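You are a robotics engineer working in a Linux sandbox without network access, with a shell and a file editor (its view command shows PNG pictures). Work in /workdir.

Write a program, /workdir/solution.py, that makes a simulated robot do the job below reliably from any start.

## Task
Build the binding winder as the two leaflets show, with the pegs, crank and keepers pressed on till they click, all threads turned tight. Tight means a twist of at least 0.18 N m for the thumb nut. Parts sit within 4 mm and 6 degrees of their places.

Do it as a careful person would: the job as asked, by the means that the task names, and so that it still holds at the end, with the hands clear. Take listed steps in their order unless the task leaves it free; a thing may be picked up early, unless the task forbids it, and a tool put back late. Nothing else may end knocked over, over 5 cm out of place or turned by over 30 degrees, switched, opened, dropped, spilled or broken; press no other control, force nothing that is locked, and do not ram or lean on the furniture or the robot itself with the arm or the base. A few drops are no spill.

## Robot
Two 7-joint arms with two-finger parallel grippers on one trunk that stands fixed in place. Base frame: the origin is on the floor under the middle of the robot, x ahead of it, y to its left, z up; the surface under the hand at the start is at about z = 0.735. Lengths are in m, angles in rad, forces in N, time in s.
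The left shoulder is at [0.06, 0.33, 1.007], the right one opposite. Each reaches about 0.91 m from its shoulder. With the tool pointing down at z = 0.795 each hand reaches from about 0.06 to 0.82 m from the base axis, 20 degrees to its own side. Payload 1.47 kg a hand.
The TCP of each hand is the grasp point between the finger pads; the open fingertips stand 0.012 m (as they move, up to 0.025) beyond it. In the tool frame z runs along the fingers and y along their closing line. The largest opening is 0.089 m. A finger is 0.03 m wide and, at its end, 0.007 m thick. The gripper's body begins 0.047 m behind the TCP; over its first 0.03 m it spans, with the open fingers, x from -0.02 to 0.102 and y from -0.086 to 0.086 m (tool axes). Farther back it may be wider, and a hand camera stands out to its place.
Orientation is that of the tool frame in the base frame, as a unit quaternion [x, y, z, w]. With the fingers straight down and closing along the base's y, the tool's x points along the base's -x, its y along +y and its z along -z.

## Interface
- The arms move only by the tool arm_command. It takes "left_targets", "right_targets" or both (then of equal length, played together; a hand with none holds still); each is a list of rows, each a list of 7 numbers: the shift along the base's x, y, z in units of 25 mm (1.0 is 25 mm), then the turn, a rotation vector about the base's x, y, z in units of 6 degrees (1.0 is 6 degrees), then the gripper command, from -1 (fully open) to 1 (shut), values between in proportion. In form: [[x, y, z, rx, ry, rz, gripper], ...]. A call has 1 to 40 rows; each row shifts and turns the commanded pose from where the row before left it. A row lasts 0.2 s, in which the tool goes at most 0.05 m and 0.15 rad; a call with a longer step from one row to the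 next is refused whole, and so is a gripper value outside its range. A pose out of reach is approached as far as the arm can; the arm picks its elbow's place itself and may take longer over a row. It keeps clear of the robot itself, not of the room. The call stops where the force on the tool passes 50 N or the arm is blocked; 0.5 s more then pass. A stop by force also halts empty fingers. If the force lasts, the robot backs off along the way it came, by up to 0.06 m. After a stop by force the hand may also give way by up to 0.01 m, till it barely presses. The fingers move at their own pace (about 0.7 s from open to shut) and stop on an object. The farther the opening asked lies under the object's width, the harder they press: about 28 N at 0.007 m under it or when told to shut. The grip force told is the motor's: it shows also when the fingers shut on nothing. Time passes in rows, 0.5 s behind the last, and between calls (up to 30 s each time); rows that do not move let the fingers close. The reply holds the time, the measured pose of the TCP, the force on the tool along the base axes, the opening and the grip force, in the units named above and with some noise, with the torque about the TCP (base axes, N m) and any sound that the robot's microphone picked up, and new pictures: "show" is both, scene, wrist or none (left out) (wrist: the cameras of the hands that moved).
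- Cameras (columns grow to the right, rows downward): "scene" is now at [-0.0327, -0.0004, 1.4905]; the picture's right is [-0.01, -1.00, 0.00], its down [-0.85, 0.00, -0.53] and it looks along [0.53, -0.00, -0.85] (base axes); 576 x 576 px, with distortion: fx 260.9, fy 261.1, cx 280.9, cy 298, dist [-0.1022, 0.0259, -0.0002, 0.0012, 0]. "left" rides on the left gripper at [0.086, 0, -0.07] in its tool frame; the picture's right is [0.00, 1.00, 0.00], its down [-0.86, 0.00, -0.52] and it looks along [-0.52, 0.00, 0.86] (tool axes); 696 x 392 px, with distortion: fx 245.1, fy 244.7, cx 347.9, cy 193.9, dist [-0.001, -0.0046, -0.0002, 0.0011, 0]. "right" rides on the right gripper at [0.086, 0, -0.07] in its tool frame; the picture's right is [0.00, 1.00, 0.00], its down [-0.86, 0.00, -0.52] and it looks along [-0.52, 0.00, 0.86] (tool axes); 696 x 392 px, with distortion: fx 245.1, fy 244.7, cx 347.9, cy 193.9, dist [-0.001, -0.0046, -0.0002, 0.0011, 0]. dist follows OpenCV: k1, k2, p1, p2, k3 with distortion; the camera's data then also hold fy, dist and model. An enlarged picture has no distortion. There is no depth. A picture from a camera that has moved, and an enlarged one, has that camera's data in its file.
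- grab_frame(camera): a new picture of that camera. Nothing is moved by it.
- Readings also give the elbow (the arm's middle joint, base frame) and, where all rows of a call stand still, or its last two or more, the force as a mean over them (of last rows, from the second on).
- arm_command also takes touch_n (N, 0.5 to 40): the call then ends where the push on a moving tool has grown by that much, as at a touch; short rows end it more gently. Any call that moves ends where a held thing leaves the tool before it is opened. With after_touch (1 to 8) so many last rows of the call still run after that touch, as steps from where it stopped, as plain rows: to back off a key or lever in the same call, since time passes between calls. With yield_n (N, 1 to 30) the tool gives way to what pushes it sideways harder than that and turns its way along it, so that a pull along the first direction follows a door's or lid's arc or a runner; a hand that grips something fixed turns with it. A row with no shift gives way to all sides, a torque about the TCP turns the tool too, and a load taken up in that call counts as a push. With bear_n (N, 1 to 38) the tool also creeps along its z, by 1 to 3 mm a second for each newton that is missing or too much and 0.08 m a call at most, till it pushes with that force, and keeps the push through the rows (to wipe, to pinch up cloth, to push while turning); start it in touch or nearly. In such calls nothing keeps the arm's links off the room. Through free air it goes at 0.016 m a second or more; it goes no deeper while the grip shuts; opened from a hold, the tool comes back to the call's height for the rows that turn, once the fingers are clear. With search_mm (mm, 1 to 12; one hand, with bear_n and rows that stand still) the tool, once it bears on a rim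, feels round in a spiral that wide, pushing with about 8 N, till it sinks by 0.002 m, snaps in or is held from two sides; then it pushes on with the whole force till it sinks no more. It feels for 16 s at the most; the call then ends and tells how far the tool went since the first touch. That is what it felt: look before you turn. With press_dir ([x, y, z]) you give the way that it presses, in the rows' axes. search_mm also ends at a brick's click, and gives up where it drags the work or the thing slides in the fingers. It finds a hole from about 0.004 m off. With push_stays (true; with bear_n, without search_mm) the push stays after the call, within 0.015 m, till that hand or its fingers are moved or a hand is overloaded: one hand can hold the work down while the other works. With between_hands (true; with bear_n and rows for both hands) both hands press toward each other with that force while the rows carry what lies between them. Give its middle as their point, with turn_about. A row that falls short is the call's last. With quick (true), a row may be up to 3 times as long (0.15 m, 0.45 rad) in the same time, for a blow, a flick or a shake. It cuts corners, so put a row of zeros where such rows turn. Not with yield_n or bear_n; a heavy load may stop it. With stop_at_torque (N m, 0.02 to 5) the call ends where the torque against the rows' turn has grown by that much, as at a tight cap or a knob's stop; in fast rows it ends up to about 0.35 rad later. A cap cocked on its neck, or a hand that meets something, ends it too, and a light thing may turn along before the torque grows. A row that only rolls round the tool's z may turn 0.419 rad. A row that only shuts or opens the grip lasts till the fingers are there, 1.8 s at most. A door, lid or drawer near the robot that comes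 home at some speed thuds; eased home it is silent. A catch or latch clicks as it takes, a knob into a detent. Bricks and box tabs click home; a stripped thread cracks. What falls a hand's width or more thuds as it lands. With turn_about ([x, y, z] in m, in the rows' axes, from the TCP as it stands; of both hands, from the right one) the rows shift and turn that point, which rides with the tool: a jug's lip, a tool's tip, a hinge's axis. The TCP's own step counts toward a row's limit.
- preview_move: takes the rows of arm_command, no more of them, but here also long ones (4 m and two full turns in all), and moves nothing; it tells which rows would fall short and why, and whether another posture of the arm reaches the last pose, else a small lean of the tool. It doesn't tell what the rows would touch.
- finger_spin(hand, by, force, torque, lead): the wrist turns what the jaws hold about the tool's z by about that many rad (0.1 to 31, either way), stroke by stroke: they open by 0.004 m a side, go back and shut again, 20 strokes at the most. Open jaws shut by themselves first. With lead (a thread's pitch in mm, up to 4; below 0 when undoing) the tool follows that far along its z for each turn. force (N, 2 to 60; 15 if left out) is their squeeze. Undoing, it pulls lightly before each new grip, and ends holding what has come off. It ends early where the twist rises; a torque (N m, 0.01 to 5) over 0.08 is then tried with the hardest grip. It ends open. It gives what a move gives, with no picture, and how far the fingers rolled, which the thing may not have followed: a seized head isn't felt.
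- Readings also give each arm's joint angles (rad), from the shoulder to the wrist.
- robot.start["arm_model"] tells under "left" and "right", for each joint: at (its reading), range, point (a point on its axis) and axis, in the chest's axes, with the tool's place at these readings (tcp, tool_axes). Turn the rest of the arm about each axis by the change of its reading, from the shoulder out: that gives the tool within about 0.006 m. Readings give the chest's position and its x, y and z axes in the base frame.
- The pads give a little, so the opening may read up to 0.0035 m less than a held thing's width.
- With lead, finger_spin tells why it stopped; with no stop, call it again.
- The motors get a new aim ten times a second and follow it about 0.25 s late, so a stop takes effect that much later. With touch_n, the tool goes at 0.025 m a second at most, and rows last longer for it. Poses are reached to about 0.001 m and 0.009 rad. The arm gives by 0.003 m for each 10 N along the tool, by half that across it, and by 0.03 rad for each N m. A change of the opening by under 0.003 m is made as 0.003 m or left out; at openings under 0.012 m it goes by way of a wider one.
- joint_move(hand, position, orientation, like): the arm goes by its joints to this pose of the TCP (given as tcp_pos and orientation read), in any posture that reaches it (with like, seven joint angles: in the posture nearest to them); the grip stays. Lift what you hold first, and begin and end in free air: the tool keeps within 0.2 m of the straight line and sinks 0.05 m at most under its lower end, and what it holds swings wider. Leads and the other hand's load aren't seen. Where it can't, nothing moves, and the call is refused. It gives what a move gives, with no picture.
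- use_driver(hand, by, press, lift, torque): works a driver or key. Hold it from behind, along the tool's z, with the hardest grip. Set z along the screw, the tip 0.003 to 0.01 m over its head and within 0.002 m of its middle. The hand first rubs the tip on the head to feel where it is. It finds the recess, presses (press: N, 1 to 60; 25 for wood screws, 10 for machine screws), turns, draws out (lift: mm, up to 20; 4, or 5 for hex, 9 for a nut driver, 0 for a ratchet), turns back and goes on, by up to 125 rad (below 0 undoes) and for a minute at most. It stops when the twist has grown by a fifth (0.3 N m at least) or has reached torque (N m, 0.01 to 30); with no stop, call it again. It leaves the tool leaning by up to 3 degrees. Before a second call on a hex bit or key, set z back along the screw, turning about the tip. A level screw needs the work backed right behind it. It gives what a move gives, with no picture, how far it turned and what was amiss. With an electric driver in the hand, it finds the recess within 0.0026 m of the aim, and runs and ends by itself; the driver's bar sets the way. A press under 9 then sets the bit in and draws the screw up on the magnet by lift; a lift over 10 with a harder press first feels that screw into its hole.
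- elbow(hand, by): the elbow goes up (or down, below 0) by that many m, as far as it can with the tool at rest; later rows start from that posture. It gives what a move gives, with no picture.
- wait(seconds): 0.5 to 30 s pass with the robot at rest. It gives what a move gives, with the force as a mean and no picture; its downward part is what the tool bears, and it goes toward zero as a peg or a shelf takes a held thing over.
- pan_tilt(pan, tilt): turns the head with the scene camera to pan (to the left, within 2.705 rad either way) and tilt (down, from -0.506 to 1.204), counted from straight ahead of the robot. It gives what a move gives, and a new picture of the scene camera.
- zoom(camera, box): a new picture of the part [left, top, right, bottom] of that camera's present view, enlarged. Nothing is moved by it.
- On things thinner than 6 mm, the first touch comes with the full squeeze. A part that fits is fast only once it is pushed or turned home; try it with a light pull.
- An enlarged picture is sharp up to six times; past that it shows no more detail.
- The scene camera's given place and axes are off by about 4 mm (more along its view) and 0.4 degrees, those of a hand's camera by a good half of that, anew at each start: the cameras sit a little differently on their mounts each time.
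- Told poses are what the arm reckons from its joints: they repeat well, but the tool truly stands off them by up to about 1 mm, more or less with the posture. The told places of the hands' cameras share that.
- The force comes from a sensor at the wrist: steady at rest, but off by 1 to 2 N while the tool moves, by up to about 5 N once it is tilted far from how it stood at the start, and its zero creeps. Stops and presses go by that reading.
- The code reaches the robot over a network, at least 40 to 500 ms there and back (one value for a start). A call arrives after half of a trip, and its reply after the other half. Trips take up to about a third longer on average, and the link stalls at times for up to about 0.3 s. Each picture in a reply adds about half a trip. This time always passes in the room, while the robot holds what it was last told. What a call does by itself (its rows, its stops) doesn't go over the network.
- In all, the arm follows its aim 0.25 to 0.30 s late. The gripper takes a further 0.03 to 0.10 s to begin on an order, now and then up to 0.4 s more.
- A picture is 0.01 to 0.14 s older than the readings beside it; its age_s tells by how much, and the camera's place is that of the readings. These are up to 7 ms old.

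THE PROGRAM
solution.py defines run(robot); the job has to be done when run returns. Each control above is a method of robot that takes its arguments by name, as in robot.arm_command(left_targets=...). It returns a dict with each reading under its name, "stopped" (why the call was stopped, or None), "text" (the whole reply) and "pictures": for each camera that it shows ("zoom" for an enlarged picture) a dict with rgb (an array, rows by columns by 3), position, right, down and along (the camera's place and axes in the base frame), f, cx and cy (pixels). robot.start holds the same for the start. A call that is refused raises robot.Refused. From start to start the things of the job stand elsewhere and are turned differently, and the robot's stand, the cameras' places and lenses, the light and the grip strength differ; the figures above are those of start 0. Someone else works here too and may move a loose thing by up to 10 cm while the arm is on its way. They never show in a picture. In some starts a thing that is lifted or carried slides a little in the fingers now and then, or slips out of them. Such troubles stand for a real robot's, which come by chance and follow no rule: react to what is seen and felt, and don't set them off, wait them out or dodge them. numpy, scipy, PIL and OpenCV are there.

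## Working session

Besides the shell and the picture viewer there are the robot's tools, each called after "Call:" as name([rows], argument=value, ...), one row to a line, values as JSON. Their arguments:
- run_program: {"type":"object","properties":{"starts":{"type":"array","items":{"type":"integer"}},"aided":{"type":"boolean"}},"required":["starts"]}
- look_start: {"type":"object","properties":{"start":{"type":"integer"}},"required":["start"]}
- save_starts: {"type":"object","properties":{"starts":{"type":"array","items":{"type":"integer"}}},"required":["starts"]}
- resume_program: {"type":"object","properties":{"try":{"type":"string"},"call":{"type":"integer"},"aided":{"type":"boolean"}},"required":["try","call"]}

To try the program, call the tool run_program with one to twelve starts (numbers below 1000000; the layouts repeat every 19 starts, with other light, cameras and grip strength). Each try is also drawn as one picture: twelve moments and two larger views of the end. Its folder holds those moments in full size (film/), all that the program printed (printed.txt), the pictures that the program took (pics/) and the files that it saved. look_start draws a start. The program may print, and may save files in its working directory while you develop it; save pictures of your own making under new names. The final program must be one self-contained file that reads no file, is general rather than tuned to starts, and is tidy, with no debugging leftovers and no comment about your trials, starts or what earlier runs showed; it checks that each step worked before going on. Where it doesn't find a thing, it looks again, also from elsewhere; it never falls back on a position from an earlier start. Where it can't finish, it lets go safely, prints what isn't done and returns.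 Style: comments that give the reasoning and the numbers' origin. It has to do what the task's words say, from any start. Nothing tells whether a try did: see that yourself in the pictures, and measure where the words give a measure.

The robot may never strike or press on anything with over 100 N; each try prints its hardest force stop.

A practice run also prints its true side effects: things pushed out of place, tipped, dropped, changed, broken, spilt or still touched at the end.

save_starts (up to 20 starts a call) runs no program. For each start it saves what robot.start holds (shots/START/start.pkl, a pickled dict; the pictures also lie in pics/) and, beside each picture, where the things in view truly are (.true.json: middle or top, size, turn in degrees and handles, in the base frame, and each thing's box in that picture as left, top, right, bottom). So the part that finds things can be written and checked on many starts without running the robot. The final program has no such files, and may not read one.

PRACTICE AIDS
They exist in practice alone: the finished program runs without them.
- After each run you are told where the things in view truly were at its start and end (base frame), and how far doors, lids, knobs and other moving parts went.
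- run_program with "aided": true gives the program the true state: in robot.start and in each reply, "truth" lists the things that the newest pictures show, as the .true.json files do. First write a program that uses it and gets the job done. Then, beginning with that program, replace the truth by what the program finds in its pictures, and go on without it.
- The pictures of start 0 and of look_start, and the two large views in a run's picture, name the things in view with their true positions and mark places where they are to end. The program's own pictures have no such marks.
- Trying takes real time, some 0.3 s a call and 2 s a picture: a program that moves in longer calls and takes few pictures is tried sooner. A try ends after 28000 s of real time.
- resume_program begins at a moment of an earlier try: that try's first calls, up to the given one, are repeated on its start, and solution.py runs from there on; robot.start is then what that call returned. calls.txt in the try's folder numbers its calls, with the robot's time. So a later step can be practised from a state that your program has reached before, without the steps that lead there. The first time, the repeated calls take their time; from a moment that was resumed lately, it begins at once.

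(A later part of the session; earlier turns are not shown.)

```bash
cd /workdir && cat src/k_hands.py
```

```text
# ---------------------------------------------------------------------------------------------
# Handling
# ---------------------------------------------------------------------------------------------

PRESSED = {"peg": 63, "crank": 17, "keeper": 20}    # parts that click home, and the height (mm) of their tops
SLACK = dict.fromkeys(PRESSED, 5 * MM)              # how far they stand out until then


class Handler(Lookout):
    """Takes parts, and puts them down or on."""

    def __init__(self, robot):
        super().__init__(robot)
        self.held_width = 0

    def check_load(self, hand):
        if abs(hand.width - self.held_width) > 4 * MM:
            raise Setback(f"the {hand.load.kind} has slipped")

    def held_grip(self, hand):
        return Grips(hand.load.kind, [(inverse(hand.load.offset), self.held_width, 0, 0)], proven=True)

    def plan(self, things, seat):
        """The best next transfer of any of these things, as (thing, reach to take, reach to leave)."""
        for care in (1, 0.4, 0):
            plans = []
            for thing in things:
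                rooms = {name: self.room(hand, thing, care=care, parked=True) for name, hand in self.hands.items()}
                plan = plan_transfer(self.world, thing, seat, rooms)
                if plan:
                    plans.append((plan[0] + FAIR_COST * (plan[2].seat is None), thing, *plan[1:]))
            if plans:
                return min(plans, key=lambda plan: plan[0])[1:]
        self.world.doubts += [(thing.kind, thing.middle) for thing in things]
        raise Setback(f"no hand gets at the {seat.kind}")

    def take(self, thing, reach):
        """Pick a thing up.  False if it turns out to lie so that the planned grip will not do."""
        hand = self.hands[reach.hand]
        self.go_to(hand, reach.q)
        hand.command([hand.row(opening=reach.opening)] * 2)
        planned = thing.T
        if thing.carrier:
            self.measure_stand(self.views_of(hand, thing), thing)
        else:
            self.find_again(hand, thing)
        grip = Grips(thing.kind, [(reach.grip, reach.width, 0, 0)], proven=True)
        site = Site(self.room(hand, thing, care=reach.care / 2), hand.name, grip, thing.T, True, reach.seat, hand.q)
        reach = distance(thing.kind, thing.T, planned) < 0.02 and site.best(0)
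        if not reach or not hand.is_near(reach.path[0]):
            self.shunned += [self.last_stance] * int(distance(thing.kind, thing.T, planned) < 0.02)
            return False
        _, T, lifted = reach.path
        hand.asked = reach.opening
        hand.go(reach.path[0])
        hand.settle(shifted(T, -0.045 * T[:3, 2]))
        hand.move(shifted(T, -4 * MM * T[:3, 2]), 5 * MM, touch_n=6)
        if norm((hand.T - T)[:3, 3]) > 7 * MM:
            raise Setback(f"the fingers met something short of the {thing.kind}")
        hand.move(T, 1.5 * MM, touch_n=4)
        hand.set_opening(0)
        # The pads give, so a held part reads up to 3.5 mm less than its width.
        if not -4 * MM < hand.width - reach.width < 2.5 * MM:
            raise Setback(f"the fingers did not close on the {thing.kind} as meant")
        thing.put(reach.part, hand)
        hand.load, self.held_width = thing, hand.width
        hand.go(shifted(hand.T, (lifted - T)[:3, 3]), 12 * MM)
        self.check_load(hand)
        return True

    def release(self, hand, reach):
        """Open, and leave along the fingers."""
        thing, hand.load = hand.load, None
        thing.put(thing.T, seat=reach.seat)
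        hand.command([hand.row(opening=reach.opening)] * 2)
        hand.go(shifted(hand.T, -0.02 * hand.T[:3, 2]), 7 * MM)
        hand.go(shifted(hand.T, (0.02 - STAND_OFF) * hand.T[:3, 2]), rest=1)

    def reach_for(self, hand, T, seat=None, near=False):
        """How the hand brings what it holds to a pose, in the grip that it now has."""
        for care in (0.6, 0):
            room = self.room(hand, care=care, parked=True)
            reach = Site(room, hand.name, self.held_grip(hand), T, False, seat, hand.q if near else None).best(0)
            if reach and (not near or hand.is_near(reach.path[0])):
                return reach
        return None

    def set_down(self, hand, T=None):
        """Lay what the hand holds on the board: at T, or else wherever that goes best."""
        thing = hand.load
        reach = T is not None and self.reach_for(hand, T)
        for places in stopovers(self.world, thing, 6), last_resorts(self.world, thing):
            reach = reach or min(filter(None, (self.reach_for(hand, T) for T in places)), key=lambda r: r.cost, default=None)
        if not reach:
            raise Setback(f"there is no place to put the {thing.kind} down")
        self.go_to(hand, reach.q)
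        hand.command([hand.row()])
        self.check_load(hand)
        with contextlib.suppress(Setback):
            self.measure_load([self.view_load(hand)], hand)
        reach = self.reach_for(hand, shifted(reach.part, -reach.short * UP), near=True) or reach
        hand.go(reach.path[0])
        hand.go(shifted(reach.path[1], 0.015 * UP), 15 * MM)
        hand.move(shifted(reach.path[1], -(2 * MM + reach.short) * UP), 1.5 * MM, touch_n=3)
        self.release(hand, reach)
        thing.T = self.world.settled(thing.kind, levelled(thing.kind, thing.T)[0])

    def viewpoint(self, hand, seat, reach, side):
        """A tool pose over the seat and to one side of it, from which the camera sees it past the gripper and the part."""
        hover, room, hull = reach.path[0], self.room(hand, care=0.6), hand.hull()
        outward = unit((carry(hover, CAMERA_MOUNT[:3, 3]) - reach.part[:3, 3]) * (1, 1, 0))
        entry, carrier, lens = seat.T[:3, 3] + seat.axis * seat.travel, seat.carrier, self.rig.lenses[hand.name]

        def merit(T):
            q = follow(hand.name, hand.q, T)
            if q is None or room.arm_gap(hand.name, q) < 4 * MM or room.things_gap(hull, T, 0.01) < 8 * MM:
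                return -1
            view = View(hand.name, lens["rgb"], T @ CAMERA_MOUNT, lens["f"], (lens["cx"], lens["cy"]))
            view.screens = [(solid, T) for solid in hull.solids if solid is not GRIPPER_BODY[-1]]
            shown = visible_edges(view, carrier.shape, carrier.T, self.world.pieces(carrier, hand.load))[0]
            return (1 / (((shown - entry) ** 2).sum(1) + 0.015 ** 2)).sum()

        # Short of a clear gain the camera keeps close, where it sees best.
        poses = [(1 - 4 * (out + 0.025) - 5 * (aside - 0.035), shifted(hover, 0.02 * UP + out * outward + side * aside * np.cross(UP, outward)))
                 for out in (-0.025, 0, 0.025, 0.05) for aside in (0.035, 0.055)]
        gain, T = max(((weight * merit(T), T) for weight, T in poses), key=lambda rated: rated[0])
        return T if gain > 0 else shifted(hover, side * 0.01 * np.cross(UP, outward))

    def sight(self, hand, seat, reach):
        """Measure the held part and its seat in the same pictures, from two places."""
        entry = seat.T[:3, 3] + seat.axis * seat.travel
        stand, load = [], []
        for T in [self.viewpoint(hand, seat, reach, side) for side in (-1, 1)]:
            hand.go(T, rest=1)
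            self.check_load(hand)
            stand += self.views_of(hand, seat.carrier) + [self.rig.look(hand.name, entry[None], 0.03)]
            load.append(self.view_load(hand))
        self.measure_load(load, hand)
        self.measure_stand(stand, seat.carrier)

    def lower(self, hand, home, axis, travel):
        """Go down to home, slowly where the part enters and where it comes to rest.  Returns what is left of the way."""
        left = (hand.T - home)[:3, 3] @ axis
        # A first touch is often just a chamfer nudging the part over, so a firmer one follows while it goes on.
        for touch in (4, 7, 7, 7):
            steps, before = [], left
            while left > -3 * MM:
                steps.append(1.2 * MM if left < 8 * MM or travel - 4 * MM < left < travel + 8 * MM else 5 * MM)
                left -= steps[-1]
            hand.command([hand.row(-axis * step) for step in steps[:40]] + [hand.row()] * (not steps), touch_n=touch)
            left = (hand.T - home)[:3, 3] @ axis
            if left < 1.2 * MM or (touch > 4 and before - left < 1.2 * MM):
                break
        return left

    def feel_in(self, hand, home, seat, travel):
        """Lower the part onto its seat, feeling for the way in if it stops on the rim.  Returns what is left of the way."""
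        axis, entered = seat.axis, max(travel - 6 * MM, 3 * MM)
        if seat.carrier.kind.startswith("axle"):
            # The loose axle would only follow a part that rubs on it, so the part is lifted between tries.
            for miss in [np.zeros(3)] + [1.8 * MM * heading(way * DEG) for way in (0, 180, 60, 240, 120, 300)]:
                hand.settle(shifted(home, miss + axis * (travel + 5 * MM)))
                left = self.lower(hand, shifted(home, miss), axis, travel)
                if left < entered:
                    break
                hand.go(shifted(hand.T, axis * 7 * MM), 4 * MM)
            return left
        hand.settle(shifted(home, axis * (travel + 5 * MM)))
        left = self.lower(hand, home, axis, travel)
        if left > entered:
            hand.bear(10, -axis, 2, search_mm=4)
            left = (hand.T - home)[:3, 3] @ axis
            if 1.2 * MM < left < travel - 2 * MM:
                left = self.lower(hand, home, axis, travel)
        return left

    def insert(self, hand, seat, reach):
        """Put the held part on its seat and let go.  True if the hand then sees it there."""
        thing = hand.load
        self.go_to(hand, reach.q)
        self.sight(hand, seat, reach)
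        reach = self.reach_for(hand, seat.T, seat, near=True)
        if not reach:
            raise Setback(f"the {thing.kind} cannot be put on as it is held")
        home, travel = reach.path[1], seat.travel - reach.short
        hand.go(reach.path[0])
        left = self.feel_in(hand, home, seat, travel)
        self.check_load(hand)
        # A part has to be well on before it is let go, the crank most of all, as it overhangs.
        if left > np.clip(travel - (6 if thing.kind == "crank" else 3) * MM, 3 * MM, 12 * MM):
            hand.go(shifted(hand.T, seat.axis * (travel + 0.02 - (hand.T - home)[:3, 3] @ seat.axis)), 8 * MM)
            raise Setback(f"the {thing.kind} stuck {left / MM:.0f} mm short of its place")
        self.release(hand, reach)
        return self.measure_standing([self.view_of(hand, thing)], thing, SLACK.get(thing.kind, 0))

    def advance(self, seat, new_grip):
        """Do the next thing toward getting a part onto the seat.  Returns the part once it is seen to be there."""
        thing = next((thing for thing in self.world.things if thing.seat is seat), None)
        if thing:
            if self.inspect(thing, SLACK.get(thing.kind, 0)):
                return thing
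            thing.put(thing.T)
            raise Setback(f"the {thing.kind} is not in its place")
        hand = next((hand for hand in self.hands.values() if hand.load), None)
        if hand is None:
            things = [thing for thing in self.world.all(seat.kind) if thing.carrier is None or thing.kind == "reel"]
            if not things:
                # A part that is nowhere else to be seen may be on its seat after all.
                self.world.things.append(Thing(seat.kind, seat.T))
                return self.world.things[-1].put(seat.T, seat=seat)
            thing, take, leave = self.plan(things, seat)
            hand = self.hands[take.hand]
            if not self.take(thing, take):
                return None
            if not leave.seat:
                return self.set_down(hand, leave.part)
        elif new_grip:
            return self.set_down(hand)
        thing, reach = hand.load, self.reach_for(hand, seat.T, seat)
        if not reach:
            return self.set_down(hand)
        return thing if self.insert(hand, seat, reach) else None

    def bring(self, seat):
        """Get a part of the seat's kind onto the seat, by way of stopovers if need be."""
        setbacks = 0
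        for _ in range(24):
            try:
                # A grip that has failed twice is given up for a new one.
                thing = self.advance(seat, new_grip=setbacks % 3 == 2)
                if thing:
                    return thing
            except Setback as setback:
                setbacks += 1
                if setbacks > 11:
                    break
                self.recover(setback, seat)
        raise GiveUp(f"the {seat.kind} could not be put in its place")

    def note_loss(self, hand, seat):
        """See whether the fingers have shut on nothing.  A part lost over its seat may well have dropped into it."""
        hand.command([hand.row()] * 3)
        if hand.width < 4 * MM:
            thing, hand.load = hand.load, None
            over_seat = seat and norm((thing.T - seat.T)[:2, 3]) < 0.015
            thing.put(seat.T if over_seat else thing.T, seat=seat if over_seat else None)

    def back_off(self, seat=None):
        """Bring both hands up from the work; an empty one opens and leaves along its fingers."""
        for hand in self.hands.values():
            if hand.load:
                self.note_loss(hand, seat)
            if hand.load:
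                self.held_width = hand.width
                hand.move(shifted(hand.T, 0.04 * UP), 10 * MM)
            elif hand.T[2, 3] < 0.95:
                if hand.asked < hand.width - 3 * MM:
                    hand.set_opening(min(hand.width + 10 * MM, FULL_OPENING))
                hand.move(shifted(hand.T, -0.06 * hand.T[:3, 2]), 10 * MM)

    def recover(self, setback, seat=None):
        """Get clear and look at everything anew.  The next attempt comes from another side, if that is not much worse."""
        print(f"Trying again: {setback}")
        self.shunned.append(self.last_stance)
        for _ in range(3):
            with contextlib.suppress(Setback):
                self.back_off(seat)
                return self.take_stock()
        raise GiveUp("the arms cannot get clear of the work")

    def press(self, thing):
        """Push a part home with the shut fingertips.  True once it has clicked."""
        def top():
            # A keeper can only sit over the middle of its upright, which is measured much better than the black keeper.
            point = carry(thing.T, UP * PRESSED[thing.kind] * MM)
            return np.r_[thing.seat.T[:2, 3], point[2]] if thing.kind == "keeper" else point

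        planned = top()
        hand, T, q = self.stance_over(planned + 7 * MM * UP, fingertip(0), [(a / 8, a * DEG) for a in (10, 20, 30, 40)], 0, 0.05)
        hand.set_opening(0)
        self.go_to(hand, q)
        hand.command([hand.row()])
        self.measure_stand(self.views_of(hand, thing), thing, SLACK[thing.kind])
        hand.settle(shifted(T, top() - planned))
        zero, clicks = hand.reading("force"), self.rig.clicks
        hand.move(shifted(hand.T, -16 * MM * UP), 1.5 * MM, touch_n=3)
        # A peg leans in its hole, and the axle under the crank in its own; the fingertips draw them upright.
        foot = {"peg": thing, "crank": thing.carrier}.get(thing.kind)
        lean = (top() - foot.seat.T[:3, 3]) * (1, 1, 0) if foot else np.zeros(3)
        touching = shifted(hand.T, -lean)
        hand.move(shifted(touching, -UP * MM), 2 * MM, rest=2)
        # Ten steps reach 40 N, over the 35 N that the stiffest fit takes; then the push sways to free a cocked part.
        for step in range(24):
            if self.rig.clicks == clicks and not (step and self.rig.readings["stopped"]):
                hand.push(-UP, touching[:3, 3] + heading(step) * 2 * MM * (step > 11), zero, 40)
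        if self.rig.clicks == clicks:
            hand.let_up(touching, zero)
            hand.shove(-UP, 38)
        hand.let_up(shifted(hand.T, MM * UP), zero)
        hand.go(shifted(hand.T, -0.05 * hand.T[:3, 2]), 12 * MM, rest=1)
        clicked = self.rig.clicks > clicks
        self.measure_standing([self.view_of(hand, thing)], thing, SLACK[thing.kind])
        return clicked
```

```bash
cd /workdir && cat src/h_grips.py
```

```text
# ---------------------------------------------------------------------------------------------
# Grips
# ---------------------------------------------------------------------------------------------

def patch(xs, ys, zs):
    """Points a millimetre apart in a box."""
    return np.stack(np.meshgrid(*[np.arange(low, high + 0.5) for low, high in (xs, ys, zs)]), -1).reshape(-1, 3) * MM


ON_AXIS = (0, 0)
# How a part can be pinched: the closing line, the width (mm), and where the pads can bear, midway between them.
PINCHES = {
    "axle": [(EY, 10, patch(ON_AXIS, ON_AXIS, (100, 132)))],
    "roll": [(EY, 56, patch(ON_AXIS, ON_AXIS, (1, 31)))],
    "disc": [(EY, 25, patch(ON_AXIS, ON_AXIS, (6, 13)))],
    "nut": [(heading(15 * DEG), 30, patch(ON_AXIS, ON_AXIS, (1, 12)))],
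    "crank": [(EX, 57, patch((17.5, 17.5), ON_AXIS, (1, 13))), (EY, 22, patch(ON_AXIS, ON_AXIS, (1, 16))),
              (UP, 17, patch((-7, 7), (-7, 7), (8.5, 8.5)))],
    "peg": [(EY, 12, patch(ON_AXIS, ON_AXIS, (20, 49))), (EY, 12, patch(ON_AXIS, ON_AXIS, (2, 16))),
            (UP, 63, patch((-1, 1), (-1, 1), (31.5, 31.5)))],
    "upright": [(EY, 44, patch((-10, 10), ON_AXIS, (40, 92))), (EX, 20, patch(ON_AXIS, (-22, 22), (40, 92)))],
    "keeper": [(EY, 44, patch((-8, 8), ON_AXIS, (11, 19))), (EX, 20, patch(ON_AXIS, (-20, 20), (11, 19)))],
    # Held by the crank, the reel would sag by its own weight; the nut is near its middle.
    "reel": [*[(heading(a * DEG), 30, patch(ON_AXIS, ON_AXIS, (83, 93))) for a in (60, 90, 120)],
             (UP, 42, np.vstack([circle(0, 0, 53, r, 72) for r in range(17, 45, 3)]) * MM)],
}
PAD_HALF_WIDTH, PAD_LENGTH = 14.5 * MM, 36 * MM
STAND_OFF = 0.08                # the hand comes in and leaves along its fingers, over this length


class Grips:
    """Ways to hold a kind of part, as (tool's pose in the part, width, cost, key shared by grips turned alike)."""

    def __init__(self, kind, grips, proven=False):
        self.kind, self.proven = kind, proven
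        self.poses, self.widths, self.costs, self.keys = (np.array(column) for column in zip(*grips))
        self.tested = {}

    def clears(self, g, opening):
        """Whether the fingers get round the part at this opening, and close with only the pads touching it."""
        if not self.proven and (g, opening) not in self.tested:
            skin = carry(inverse(self.poses[g]), SHAPES[self.kind].skin) - UP * MM
            self.tested[g, opening] = gripper(self.widths[g] + 3 * MM).gap(skin, MM) > 0.4 * MM and all(
                gripper(opening).gap(skin + UP * back * MM, MM) > 0.4 * MM for back in (0, 12, 25, 45))
        return self.proven or self.tested[g, opening]

    def lowest(self, poses):
        """Height of the gripper's lowest corner, for each grip and each of the part's poses."""
        heights = self.poses[:, :3, 3] @ poses[:, 2, :3].T + poses[:, 2, 3]
        for key in np.unique(self.keys):
            alike = self.keys == key
            hull = gripper(self.widths[alike][0])
            heights[alike] += (hull.corners @ self.poses[alike][0, :3, :3].T @ poses[:, 2, :3].T
                               - hull.corner_margins[:, None]).min(0)
        return heights


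@functools.lru_cache(maxsize=None)
def grips_for(kind):
    """All grips: from every 15 degrees round the closing line, at several depths and sideways shifts."""
    grips, keys = [], itertools.count()
    for closing, width, points in PINCHES[kind]:
        first = EX if closing is UP else -UP
        for angle, flip in itertools.product(np.arange(24) * 15 * DEG, (1,) if kind in ROUND else (1, -1)):
            R, key = tool_pose((0, 0, 0), closing * flip, rot(closing * angle) @ first)[:3, :3], next(keys)
            local = points @ R
            start = np.array([local[:, 0].mean(), local[0, 1], local[:, 2].min()])
            for shift, depth in itertools.product((0, -6, 6, -11, 11), (3, 4.5, 6, 7.5, 9, 11, 14, 18, 23, 29)):
                tip = start + np.array([shift, 0, depth]) * MM
                across, behind = local[:, 0] - tip[0], tip[2] - local[:, 2]
                held = (np.abs(across) < PAD_HALF_WIDTH) & (behind > 0) & (behind < PAD_LENGTH)
                if held.sum() < 5 or behind[held].max() < 2.5 * MM:
                    continue
                # A hold is good if it is spread out, lies in the middle of the pads and is not just at their tips.
                spread = np.sqrt(12 * (across[held].var() + behind[held].var()))
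                cost = 8 * MM / spread + 0.6 * (across[held].mean() / PAD_HALF_WIDTH) ** 2 + 2 * MM / behind[held].max()
                grips.append((pose(R, R @ (tip - UP * fingertip(width * MM))), width * MM, cost, key))
    return Grips(kind, grips)


def equivalents(kind, T, taking, seated):
    """The poses that are as good as T.  A round part's two ends are told apart when it is taken."""
    spins = [spin(a * 15 * DEG) for a in range(24 if kind in ROUND or (seated and kind == "crank") else 1)]
    twins = TWINS.get(kind, []) if taking or kind not in ROUND else []
    return [T @ twin @ S for twin in [np.eye(4), *twins] for S in spins]


# ---------------------------------------------------------------------------------------------
# Planning how a part gets from one place to another
# ---------------------------------------------------------------------------------------------

FAIR_COST = 6.0                 # easy transfers cost under 3; over this the arm is strained or the room is tight


class Seat:
    """A part's place on its carrier.  It goes on along the carrier's z, touching over the last travel mm;
    it may be let go up to drop mm short, where the fingers have no room to go on."""

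    def __init__(self, kind, carrier, offset, travel, drop=0):
        self.kind, self.carrier, self.offset, self.travel, self.drop = kind, carrier, offset, travel * MM, drop * MM

    @property
    def T(self):
        return self.carrier.T @ self.offset

    @property
    def axis(self):
        return self.carrier.T[:3, 2]


class Reach:
    """How a hand gets to a part's place: the tool's poses on the way, and the posture to begin in."""

    def __init__(self, site, g, v, opening, path, q, cost):
        self.hand, self.seat, self.grip, self.width = site.hand, site.seat, site.grips.poses[g], site.grips.widths[g]
        self.part, self.short, self.care = site.poses[v], site.shorts[v], site.room.care
        self.opening, self.path, self.q, self.cost = opening, path, q, cost


class Site:
    """A place where one hand takes a part or leaves it, and which of the grips can be used there."""

    def __init__(self, room, hand, grips, T, taking, seat=None, near=None):
        self.room, self.hand, self.grips, self.taking, self.seat, self.near = room, hand, grips, taking, seat, near
        self.rise = seat.axis * (seat.travel + 0.035) if seat else UP * 0.06
        poses = equivalents(grips.kind, T, taking, seat is not None)
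        # A part that has slid up between the fingers may no longer reach the board before they do.
        drop = 0 if taking else seat.drop if seat else 4 * MM * grips.proven
        shorts = [0, drop] if drop else [0]
        self.poses = np.array([shifted(P, unit(self.rise) * short) for short in shorts for P in poses])
        self.shorts = np.repeat(shorts, len(poses))
        self.rough = self.rough_costs(min(BOARD_Z, carry(T, SHAPES[grips.kind].corners)[:, 2].min()))
        self.found, self.out_of_reach = {}, set()

    def rough_costs(self, floor):
        """For every grip and pose: best with the fingers down, the camera looking down and the wrist well in reach."""
        tools = self.poses[None] @ self.grips.poses[:, None]
        tilt = np.arccos(np.clip(-tools[..., 2, 2], -1, 1))
        sight = np.arccos(np.clip(-tools[..., 2, :3] @ unit(UP * 0.02 - CAMERA_MOUNT[:3, 3]), -1, 1))
        stretch = np.linalg.norm(tools[..., :3, 3] - WRIST[2] * tools[..., :3, 2] - SHOULDER[self.hand], axis=-1)
        costs = 0.4 * tilt ** 2 + 3 * np.maximum(0, sight - 55 * DEG) ** 2 + 40 * np.maximum(0, stretch - 0.55) ** 2 \
            + 40 * np.maximum(0, 0.3 - stretch) ** 2 + 40 * self.shorts
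        if self.seat:
            # Seen from straight behind, a part hides its own leading end.
            costs += 10 * np.maximum(0, 20 * DEG - sight) ** 2
        if self.near is not None:
            turn = np.einsum("...ij,ij", tools[..., :3, :3], tool_at(self.hand, self.near)[:3, :3])
            costs += 3 * (3 - turn)
        return np.where((tilt < 97 * DEG) & (stretch < 0.71) & (self.grips.lowest(self.poses) > floor + self.room.care * MM), costs, np.inf)

    def reach(self, g, v):
        room, grips = self.room, self.grips
        T, width = self.poses[v] @ grips.poses[g], grips.widths[g]
        floor = room.floor_gap(gripper(width), T)
        if floor < (0.1 + 0.9 * room.care) * MM or (grips.keys[g], v) in self.out_of_reach:
            return None
        way_in = [shifted(T, -T[:3, 2] * back) for back in (0, 0.02, 0.045, STAND_OFF)]
        way_up = [shifted(T, self.rise * share) for share in (0.2, 0.5, 1)]
        for spare, penalty in ((16 * MM, 0), (7 * MM, 0.5)):
            opening = min(width + spare, FULL_OPENING)
            gap = room.way_gap([(gripper(opening), P) for P in way_in] + [(gripper(width), P) for P in way_up])
            if gap > 0 and grips.clears(g, opening):
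                break
        else:
            return None
        path = [way_in[-1], T, way_up[-1]] if self.taking else [way_up[-1], T, way_in[-1]]
        posture = room.posture(self.hand, path, self.near)
        if posture is None:
            self.out_of_reach.add((grips.keys[g], v))
            return None
        penalty += self.taking and room.hides(path[0], carry(self.poses[v], SHAPES[grips.kind].centre))
        cost = self.rough[g, v] + penalty + 4 * MM / gap - 0.4 + 0.5 * MM / floor + 0.6 * posture[1]
        return Reach(self, g, v, opening, path, posture[0], cost)

    def best(self, g):
        """The best reach with this grip, or None."""
        if g not in self.found:
            order = [v for v in np.argsort(self.rough[g]) if np.isfinite(self.rough[g, v])]
            # Neighbouring turns are much alike: after the very best, every third is looked at first.
            order = order[:2] + order[2::3] + order[3::3] + order[4::3]
            reaches = itertools.islice(filter(None, (self.reach(g, v) for v in order)), 6)
            self.found[g] = min(reaches, key=lambda reach: reach.cost, default=None)
        return self.found[g]


def best_pair(take, leave, limit=np.inf, patience=30):
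    """The cheapest grip that serves at both sites, as (cost, reach to take, reach to leave); None if none is under the limit."""
    grips, best, tried = take.grips, None, dict.fromkeys(take.grips.keys, 0)
    bounds = grips.costs + take.rough.min(1) + leave.rough.min(1)
    for g in np.argsort(bounds):
        if bounds[g] >= limit or not patience:
            break
        if tried[grips.keys[g]] < 3 and grips.clears(g, min(grips.widths[g] + 16 * MM, FULL_OPENING)) \
                and take.best(g) and leave.best(g):
            patience -= 1
            tried[grips.keys[g]] += 1
            cost = grips.costs[g] + take.best(g).cost + leave.best(g).cost
            if cost < limit:
                best, limit = (cost, take.best(g), leave.best(g)), cost
    return best


def free_spots(world, thing, count):
    """Places on the board with room for the thing, well apart, the roomiest near the middle first."""
    grid = carry(world.board, patch((-33, 33), (-12, 12), (0.9, 0.9)) * 10)
    others = np.vstack([carry(other.T, other.shape.skin[::5]) for other in world.things if other is not thing]
                       + [carry(T, along_edges(solid.edges, 0.02)[0]) for solid, T in world.leaflets])
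    room = cKDTree(others[:, :2]).query(grid[:, :2])[0] - thing.shape.radius
    edge = (np.array([0.38, 0.17]) - np.abs(carry(inverse(world.board), grid)[:, :2])).min(1) - thing.shape.radius
    merit = np.where((room > 0.015) & (edge > 0), np.minimum(room, 0.07) - 0.15 * np.linalg.norm(
        grid[:, :2] - (0.42, 0), axis=1), -np.inf)
    spots = []
    while len(spots) < count and np.isfinite(merit.max()):
        spots.append(grid[merit.argmax()])
        merit[np.linalg.norm(grid - spots[-1], axis=1) < 0.1] = -np.inf
    return spots


def standing_at(spot, shape, R):
    """The pose in which a part, turned by R, has its middle over the spot and its lowest corner level with it."""
    middle = R @ shape.centre
    return pose(R, spot - (middle[0], middle[1], (shape.corners @ R[2]).min()))


def stopovers(world, thing, spots=4):
    """Poses in which a part can be set down on its way."""
    shape, kind = thing.shape, thing.kind
    # Where it can, a part is set down the way up in which it is to go on; a peg or the axle would topple.
    ups = {"peg": RESTS["peg"][:1], "axle": RESTS["axle"][1:], "crank": RESTS["crank"][:3], "reel": RESTS["reel"][:1],
           "upright": RESTS["upright"][:2], "keeper": RESTS["keeper"]}.get(kind, RESTS[kind][:1])
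    for spot, up in itertools.product(free_spots(world, thing, spots), ups):
        for yaw in range(0, 1 if kind in ROUND and up[2] > 0.99 else 360, 45):
            yield standing_at(spot, shape, rot(UP * yaw * DEG) @ swing(up, UP))


def last_resorts(world, thing):
    """Poses in which a held part touches the board, tilted as it is or with the fingers down.  It may tip over from them."""
    tilts = thing.T[:3, :3], tool_down((0, 0, 0), 0)[:3, :3] @ thing.offset[:3, :3]
    for spot, R, yaw in itertools.product(free_spots(world, thing, 6), tilts, range(0, 360, 45)):
        yield standing_at(spot, thing.shape, rot(UP * yaw * DEG) @ R)


def plan_transfer(world, thing, seat, rooms):
    """How to take the thing next and where to leave it: on its seat if that goes well, or else at a stopover.

    rooms holds each hand's Room.
    """
    grips = grips_for(thing.kind)
    takes = {hand: Site(rooms[hand], hand, grips, thing.T, True, thing.seat) for hand in HANDS}
    seats = {hand: Site(rooms[hand], hand, grips, seat.T, False, seat) for hand in HANDS}

    def cheapest(sites, targets, limit, patience):
        best = None
        for hand in HANDS:
            best = best_pair(sites[hand], targets[hand], best[0] if best else limit, patience) or best
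        return best

    best = cheapest(takes, seats, np.inf, 30)
    if best and best[0] < FAIR_COST:
        return best
    # A stopover counts by the dearer of its two legs, and has to be clearly better.
    limit, blind = best[0] - 1 if best else np.inf, []
    for T in stopovers(world, thing):
        first = cheapest(takes, {hand: Site(rooms[hand], hand, grips, T, False) for hand in HANDS}, limit, 3)
        if first:
            second = cheapest({hand: Site(rooms[hand], hand, grips, T, True) for hand in HANDS}, seats, limit, 3)
            if second:
                best, limit = first, max(first[0], second[0])
                if limit < FAIR_COST - 1:
                    break
            else:
                blind.append(first)
    # With no way in two legs, any stopover that turns the part over is a step forward.
    turning = [leg for leg in blind if angle_between(leg[2].part[2, :3], leg[1].part[2, :3]) > 30 * DEG]
    return best or min(turning or blind, key=lambda leg: leg[0], default=None)
```

```bash
cd /workdir && cat src/j_eyes.py
```

```text
# ---------------------------------------------------------------------------------------------
# Looking
# ---------------------------------------------------------------------------------------------

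# A right fit finds 60 to 90 % of a model's edges and a wrong one about 30; teal on the grey board may show only 45.
GOOD_SHARE = {kind: 0.38 if any(solid.colour == "teal" for solid in shape.solids) else 0.5 for kind, shape in SHAPES.items()}
# How far a part leans as a rule: the axle has a millimetre of play all round in the block's 22 mm deep hole.
AXLE_LEAN, UPRIGHT_LEAN, OTHER_LEAN = 4.5 * DEG, 0.6 * DEG, 1.5 * DEG
# Where the table can be, before the board is found; the last two points are the leaflets' tops.
TABLE_AT_FIRST = np.array([(x, y, TABLE_Z) for x in (0.15, 0.5, 0.85) for y in (-0.5, 0.1, 0.68)]
                          + [(0.92, y, 1.0) for y in (-0.5, 0.4)])
# Until the parts are found, the space that they may stand in is kept clear.
UNSEEN = Shape([cuboid((-500, 500), (-250, 300), (0, 150))], spacing=20 * MM)


class Lookout:
    """Keeps the picture of the world up to date, and moves the arms through it."""

    def __init__(self, robot):
        self.rig, self.world = Rig(robot), None
        self.hands = self.rig.hands
        self.last_stance, self.shunned = None, []
        self.stock = ["axle", "roll", "disc", "nut", "crank"] + ["peg", "upright", "keeper"] * 2
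        self.all_found = False
        self.imagine_wall()

    def imagine_wall(self):
        """Until the board is found, the wall is taken to be as close to the right arm as still lets it park."""
        hand = self.hands["right"]
        outermost = (arm_balls(hand.name, [hand.q, PARKED[hand.name]])[..., 1] - BALL_RADII).min()
        for room in (0.015, 0.02, 0.03, 0.045, 0.07):
            self.world = World(pose(rot(-UP * 90 * DEG), (0.45, outermost - room + TABLE_END, TABLE_Z)), [])
            if find_route(self.room(hand, parked=True), hand.name, hand.q, PARKED[hand.name], hand.hull(), self.rig.chance):
                return

    def room(self, hand, *left_out, care=1.0, parked=False):
        """The hand's surroundings, with the other arm where it is or, for planning, parked."""
        other = hand.other
        unseen = [] if self.all_found else [(UNSEEN, self.world.board)]
        return Room(self.world, [hand.load, *left_out], (other.name, PARKED[other.name] if parked else other.q, other.width),
                    unseen, care, self.shunned)

    def park(self, hand):
        hand.travel(PARKED[hand.name], self.room(hand))

    def go_to(self, hand, q):
        self.last_stance = hand.name, tool_at(hand.name, q)
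        self.park(hand.other)
        hand.travel(q, self.room(hand))

    def hover(self, hand, points, yaws):
        """Take the hand, fingers down, to one of the points; False if none is in reach."""
        candidates = [(0.5 * k, tool_down(p, yaw)) for k, p in enumerate(points) for yaw in yaws]
        stance = self.room(hand, parked=True).stance(hand.name, candidates, hand.width, 0)
        if stance:
            self.go_to(hand, stance[2])
            hand.command([hand.row()])
        return bool(stance)

    def overview(self):
        """The whole table in the head camera, with the arms out of the way."""
        for hand in self.hands.values():
            self.park(hand)
        return self.rig.survey("scene", TABLE_AT_FIRST, 3, 2)

    def furnish(self, view):
        """A new world with the board, the leaflets, the base and the block."""
        board = find_board(view)
        # A leaflet that is not made out is taken to fill all the room behind the board.
        leaflets = [find_leaflet(view, board, *leaflet) or (cuboid((-620, 620), (200, 500), (0, 270)), board)
                    for leaflet in LEAFLETS]
        self.world = World(board, leaflets)
        if len(find_parts(view, self.world, FLATS)) < 2:
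            raise Setback("the base or the rest block is not in view")
        return [self.world.all(kind)[0] for kind in FLATS]

    def turn_head(self, point):
        aim = point - self.rig.told("scene")[:3, 3]
        reply = self.rig.call("pan_tilt", pan=float(np.arctan2(aim[1], aim[0])),
                              tilt=float(np.clip(np.arctan2(-aim[2], np.hypot(*aim[:2])), 0, 1.2)))
        self.rig.lenses["scene"] = reply["pictures"]["scene"]

    def set_up(self):
        """Find the fixed things, and the errors of all three cameras."""
        for aim in ((0.45, 0.05, TABLE_Z), (0.55, 0.15, TABLE_Z), (0.4, 0, TABLE_Z)):
            try:
                flats = self.furnish(self.overview())
                for hand, flat in zip(self.hands.values(), flats):
                    self.calibrate_hand(hand, flat)
                return self.calibrate_head(flats)
            except Setback as setback:
                print(f"Looking again: {setback}")
                self.turn_head(np.array(aim))
        raise GiveUp("the work place could not be made out")

    def calibrate_hand(self, hand, flat):
        """Three views of a flat part, with nothing but the last joint turned between them, give the camera's mount."""
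        above = np.r_[flat.T[:2, 3], 0.96]
        inward = unit((SHOULDER[hand.name] - above) * (1, 1, 0))
        if not self.hover(hand, [above + inward * step for step in (0, 0.05, 0.1, 0.15)], np.arange(8) * np.pi / 4):
            raise Setback(f"the {flat.kind} is out of reach")
        self.find_again(hand, flat)
        views, sign = [], JOINT_SIGN[hand.name][6]
        for last_joint in (-2, 0, 2):
            hand.command(hand.roll_rows(sign * (last_joint - hand.q[6]) + 1e-3) + [hand.row()] * 2)
            views.append(self.rig.look(hand.name, flat.corners, 0.02))
        flat.T = slide_onto_edges(views[1], flat.shape, flat.T, 10 * MM)
        # The task gives the mounts' errors as a good half of 4 mm and 0.4 degrees.
        correction, (flat.T,), share = calibrate(
            views, [(flat.shape, flat.T, self.world.resting(flat.kind, 0.005))], 2.5 * MM, 0.3 * DEG)
        if share < GOOD_SHARE[flat.kind]:
            raise Setback(f"the {hand.name} camera's views of the {flat.kind} do not agree")
        self.rig.corrections[hand.name] = correction

    def calibrate_head(self, measured):
        """The head camera's error, from where it shows the parts that the hands' cameras have measured."""
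        view = self.overview()
        pairs = [(flat, seen.T) for flat, seen in zip(measured, self.furnish(view)) if norm(flat.middle - seen.middle) < 0.025]
        if pairs:
            shift = np.mean([(flat.T - T)[:3, 3] for flat, T in pairs], 0)
            board = shifted(self.world.board, shift * (1, 1, 0))
            things = [(flat.shape, flat.T, near_pose(flat.shape, flat.T, MM, 0.005)) for flat, _ in pairs]
            things.append((SHAPES["board"], board, near_pose(SHAPES["board"], board, (0.01, 0.01, MM), (0.002, 0.002, 0.02))))
            self.rig.corrections["scene"] = calibrate([view], things, 5 * MM, 0.4 * DEG, shift @ view.told[:3, :3])[0]
            view.T = view.told @ self.rig.corrections["scene"]
            self.furnish(view)
        self.take_stock(view)

    def vantages(self, first):
        """Views of the table: the given one, and then the hands' from above and from both sides."""
        yield first
        for yaw, across, hand in itertools.product((0, np.pi), (0.3, 0.05), self.hands.values()):
            middle = carry(self.world.board, (-SIDE[hand.name] * across, 0, 0))
            above = [np.r_[middle[0] + (0.08 if yaw else 0) - back, middle[1], 1.05] for back in (0, 0.07, 0.14)]
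            if not hand.load and self.hover(hand, above, [yaw + turn for turn in (-0.5, 0, 0.5)]):
                yield self.rig.survey(hand.name, middle + rectangle(0, 0, 0, 0.3, 0.25), 2, 2)

    def take_stock(self, view=None):
        """Find all the parts that lie about, afresh."""
        view = view or self.overview()
        for thing in self.world.loose():
            self.world.things.remove(thing)
        flats = [thing for thing in self.world.things if thing.kind in FLATS]
        missing, self.all_found = list(self.stock), False
        for thing in self.world.things:
            if thing.carrier:
                missing.remove(thing.kind)
        for view in self.vantages(view):
            flats = [flat for flat in flats if not self.refind(view, flat)]
            for thing in find_parts(view, self.world, missing):
                missing.remove(thing.kind)
            if not missing and not flats:
                break
        self.all_found = True
        if flats:
            raise GiveUp(f"the {flats[0].kind} is no longer to be seen")

    def refind(self, view, thing):
        """Look for a loose thing anywhere in the view, and correct its pose; False if it is not there."""
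        everything = self.world.things
        self.world.things = [other for other in everything if other is not thing and not other.rides_on(thing)]
        found = find_parts(view, self.world, [thing.kind], thing.T)
        self.world.things = everything
        for again in found:
            thing.T = nearest_twin(thing.kind, again.T, thing.T)
        return bool(found)

    def find_again(self, hand, thing):
        """Look at a loose thing with the hand's camera, and all round its place if it has been moved."""
        if self.refind(self.rig.look(hand.name, thing.corners, 0.025), thing):
            return
        around = thing.middle + rectangle(0, 0, 0, 0.14, 0.14)
        if not (self.refind(self.rig.survey(hand.name, around, 2, 2), thing)
                and self.refind(self.rig.look(hand.name, thing.corners, 0.025), thing)):
            self.world.doubts.append((thing.kind, thing.middle))
            raise Setback(f"the {thing.kind} is not where it was")

    def measure_flat(self, views, flat):
        """Measure the base or the block, which may have been pushed a little."""
        shape, others, loosely = flat.shape, self.world.pieces(flat), self.world.resting(flat.kind, 0.005)
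        unmoved = self.world.settled(flat.kind, levelled(flat.kind, flat.T)[0])
        fits = [fit(views, shape, flat.T, near_pose(shape, unmoved, (MM, MM, 0.25 * MM), (0.005, 0.005, 0.01)), 2 * MM, others)]
        starts = flat.T, slide_onto_edges(views[0], shape, flat.T, 12 * MM, others)
        T, share = steadiest(flat.kind, fits + [fit(views, shape, start, loosely, 4 * MM, others) for start in starts])
        if share < GOOD_SHARE[flat.kind]:
            raise Setback(f"the {flat.kind} is not where it was")
        flat.T = T

    def measure_standing(self, views, thing, rise=0.0):
        """Measure a part that stands in its seat, or up to rise above it, and may lean.  False if it is not there."""
        shape, seat, others = thing.shape, thing.seat, self.world.pieces(thing)
        # What sits on the axle tips with it, about the axle's foot.
        root = seat.carrier.seat if seat.carrier.kind.startswith("axle") else seat
        lean = AXLE_LEAN if root.carrier.kind == "block" else UPRIGHT_LEAN if thing.kind == "upright" else OTHER_LEAN
        keyed, foot = thing.kind in ("upright", "keeper"), root.T[:3, 3]

        def turned_like(T, other):
            T = nearest_twin(thing.kind, T, other)
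            return T if keyed else T @ spin(yaw_of(inverse(T) @ other))

        placed = turned_like(seat.T, thing.T)
        upright = placed if root is seat else turned_like(root.T @ seat.offset, thing.T)
        play = 0.5 * MM + rise * np.abs(seat.axis @ upright[:3, :3]) + OTHER_LEAN * norm(seat.T[:3, 3] - foot) * (EX + EY)

        def knowledge(T):
            return near_pose(shape, turned_like(upright, T), play, (lean, lean, DEG if keyed else 0.3),
                             upright[:3, :3], carry(inverse(upright), foot))(T)

        starts = [thing.T] + [shifted(placed, seat.axis * rise * share) for share in ((0, 0.5, 1) if rise else (0,))]
        if lean == AXLE_LEAN:
            starts += [turned(upright, rot(heading(way * DEG) * lean), foot) for way in range(0, 360, 45)]
        T, share = best_fit(fit(views, shape, start, knowledge, 3 * MM, others) for start in starts)
        if thing.kind in ("crank", "reel"):
            spun = [(T if share > GOOD_SHARE[thing.kind] else placed) @ spin(a * DEG) for a in range(0, 360, 15)]
            # The leaflets behind it are full of edges, so the crank's arm is told by its colour as well.
            T, share = max((fit(views, shape, start, knowledge, 3 * MM, others) for start in spun),
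                           key=lambda fitted: fitted[1] + 0.5 * redness(views, carry(fitted[0], CRANK_ARM[thing.kind])))
        if share < GOOD_SHARE[thing.kind]:
            return False
        thing.T = T
        return True

    def measure_stand(self, views, thing, rise=0.0):
        """Measure a thing and what it stands in."""
        if thing.carrier is None:
            return self.measure_flat(views, thing)
        # What is under the thing may be hidden.  If it has been moved instead, the thing will not be found either.
        with contextlib.suppress(Setback):
            self.measure_stand(views, thing.carrier)
        if not self.measure_standing(views, thing, rise):
            raise Setback(f"the {thing.kind} is not in its place")

    def view_of(self, hand, thing):
        return self.rig.look(hand.name, thing.corners, 0.012)

    def views_of(self, hand, thing):
        """One view of the thing, and one of each thing under it."""
        return ([] if thing.carrier is None else self.views_of(hand, thing.carrier)) + [self.view_of(hand, thing)]

    def stance_over(self, point, back, leans, width, stand_off):
        """The empty hand, tool pose and posture with the TCP so far back from a point, upright or at a (cost, lean)."""
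        tilts = [(0, np.eye(3))] + [(cost, rot(heading(way * DEG) * lean)) for cost, lean in leans for way in range(0, 360, 45)]
        candidates = [(cost, turned(tool_down(point + UP * back, yaw * DEG), tilt, point))
                      for cost, tilt in tilts for yaw in range(0, 360, 30)]
        for care in (1, 0.3):
            stances = [(stance[0] + hand.is_at(PARKED[name]), hand, *stance[1:])
                       for name, hand in self.hands.items() if not hand.load
                       for stance in [self.room(hand, care=care, parked=True).stance(name, candidates, width, stand_off)] if stance]
            if stances:
                return min(stances, key=lambda stance: stance[0])[1:]
        raise Setback("no hand gets over the part")

    def inspect(self, thing, rise=0.0):
        """Measure a seated thing from above, from up to three sides.  False if none of them shows it there."""
        top = np.r_[thing.middle[:2], thing.corners[:, 2].max()]
        for _ in range(3):
            hand, _, q = self.stance_over(top, 0.08, [(a / 20, a * DEG) for a in (15, 30, 45)], FULL_OPENING, 0)
            hand.set_opening(FULL_OPENING)
            self.go_to(hand, q)
            hand.command([hand.row()])
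            with contextlib.suppress(Setback):
                self.measure_stand(self.views_of(hand, thing), thing, rise)
                return True
            self.shunned += [self.last_stance] * 2
        return False

    def view_load(self, hand):
        return self.rig.look(hand.name, hand.load.corners, 0.012, hand.load).in_frame(hand.T)

    def measure_load(self, views, hand):
        """Measure how the part sits in the fingers.  It may have slid or turned between the pads, but not off them."""
        thing, shape, held = hand.load, hand.load.shape, hand.load.offset
        pads = UP * (fingertip(hand.width) - 8 * MM)
        pivot = carry(inverse(held), pads)
        fits = [fit(views, shape, held, near_pose(shape, held, (MM, 0.5 * MM, MM), (0.015, 0.04, 0.015), pivot=pivot), 2 * MM)]
        loosely = near_pose(shape, held, (6 * MM, 0.5 * MM, 6 * MM), (0.03, 0.3, 0.03), pivot=pivot)
        starts = [turned(held, rot(EY * a * DEG), pads) for a in (0, -7, 7, -16, 16, -28, 28)]
        starts += [slide_onto_edges(views[0], shape, start, 12 * MM) for start in starts]
        T, share = steadiest(thing.kind, fits + [fit(views, shape, start, loosely, 4 * MM) for start in starts])
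        if share < 0.8 * GOOD_SHARE[thing.kind]:
            raise Setback(f"the {thing.kind} cannot be made out in the fingers")
        thing.offset = T
```

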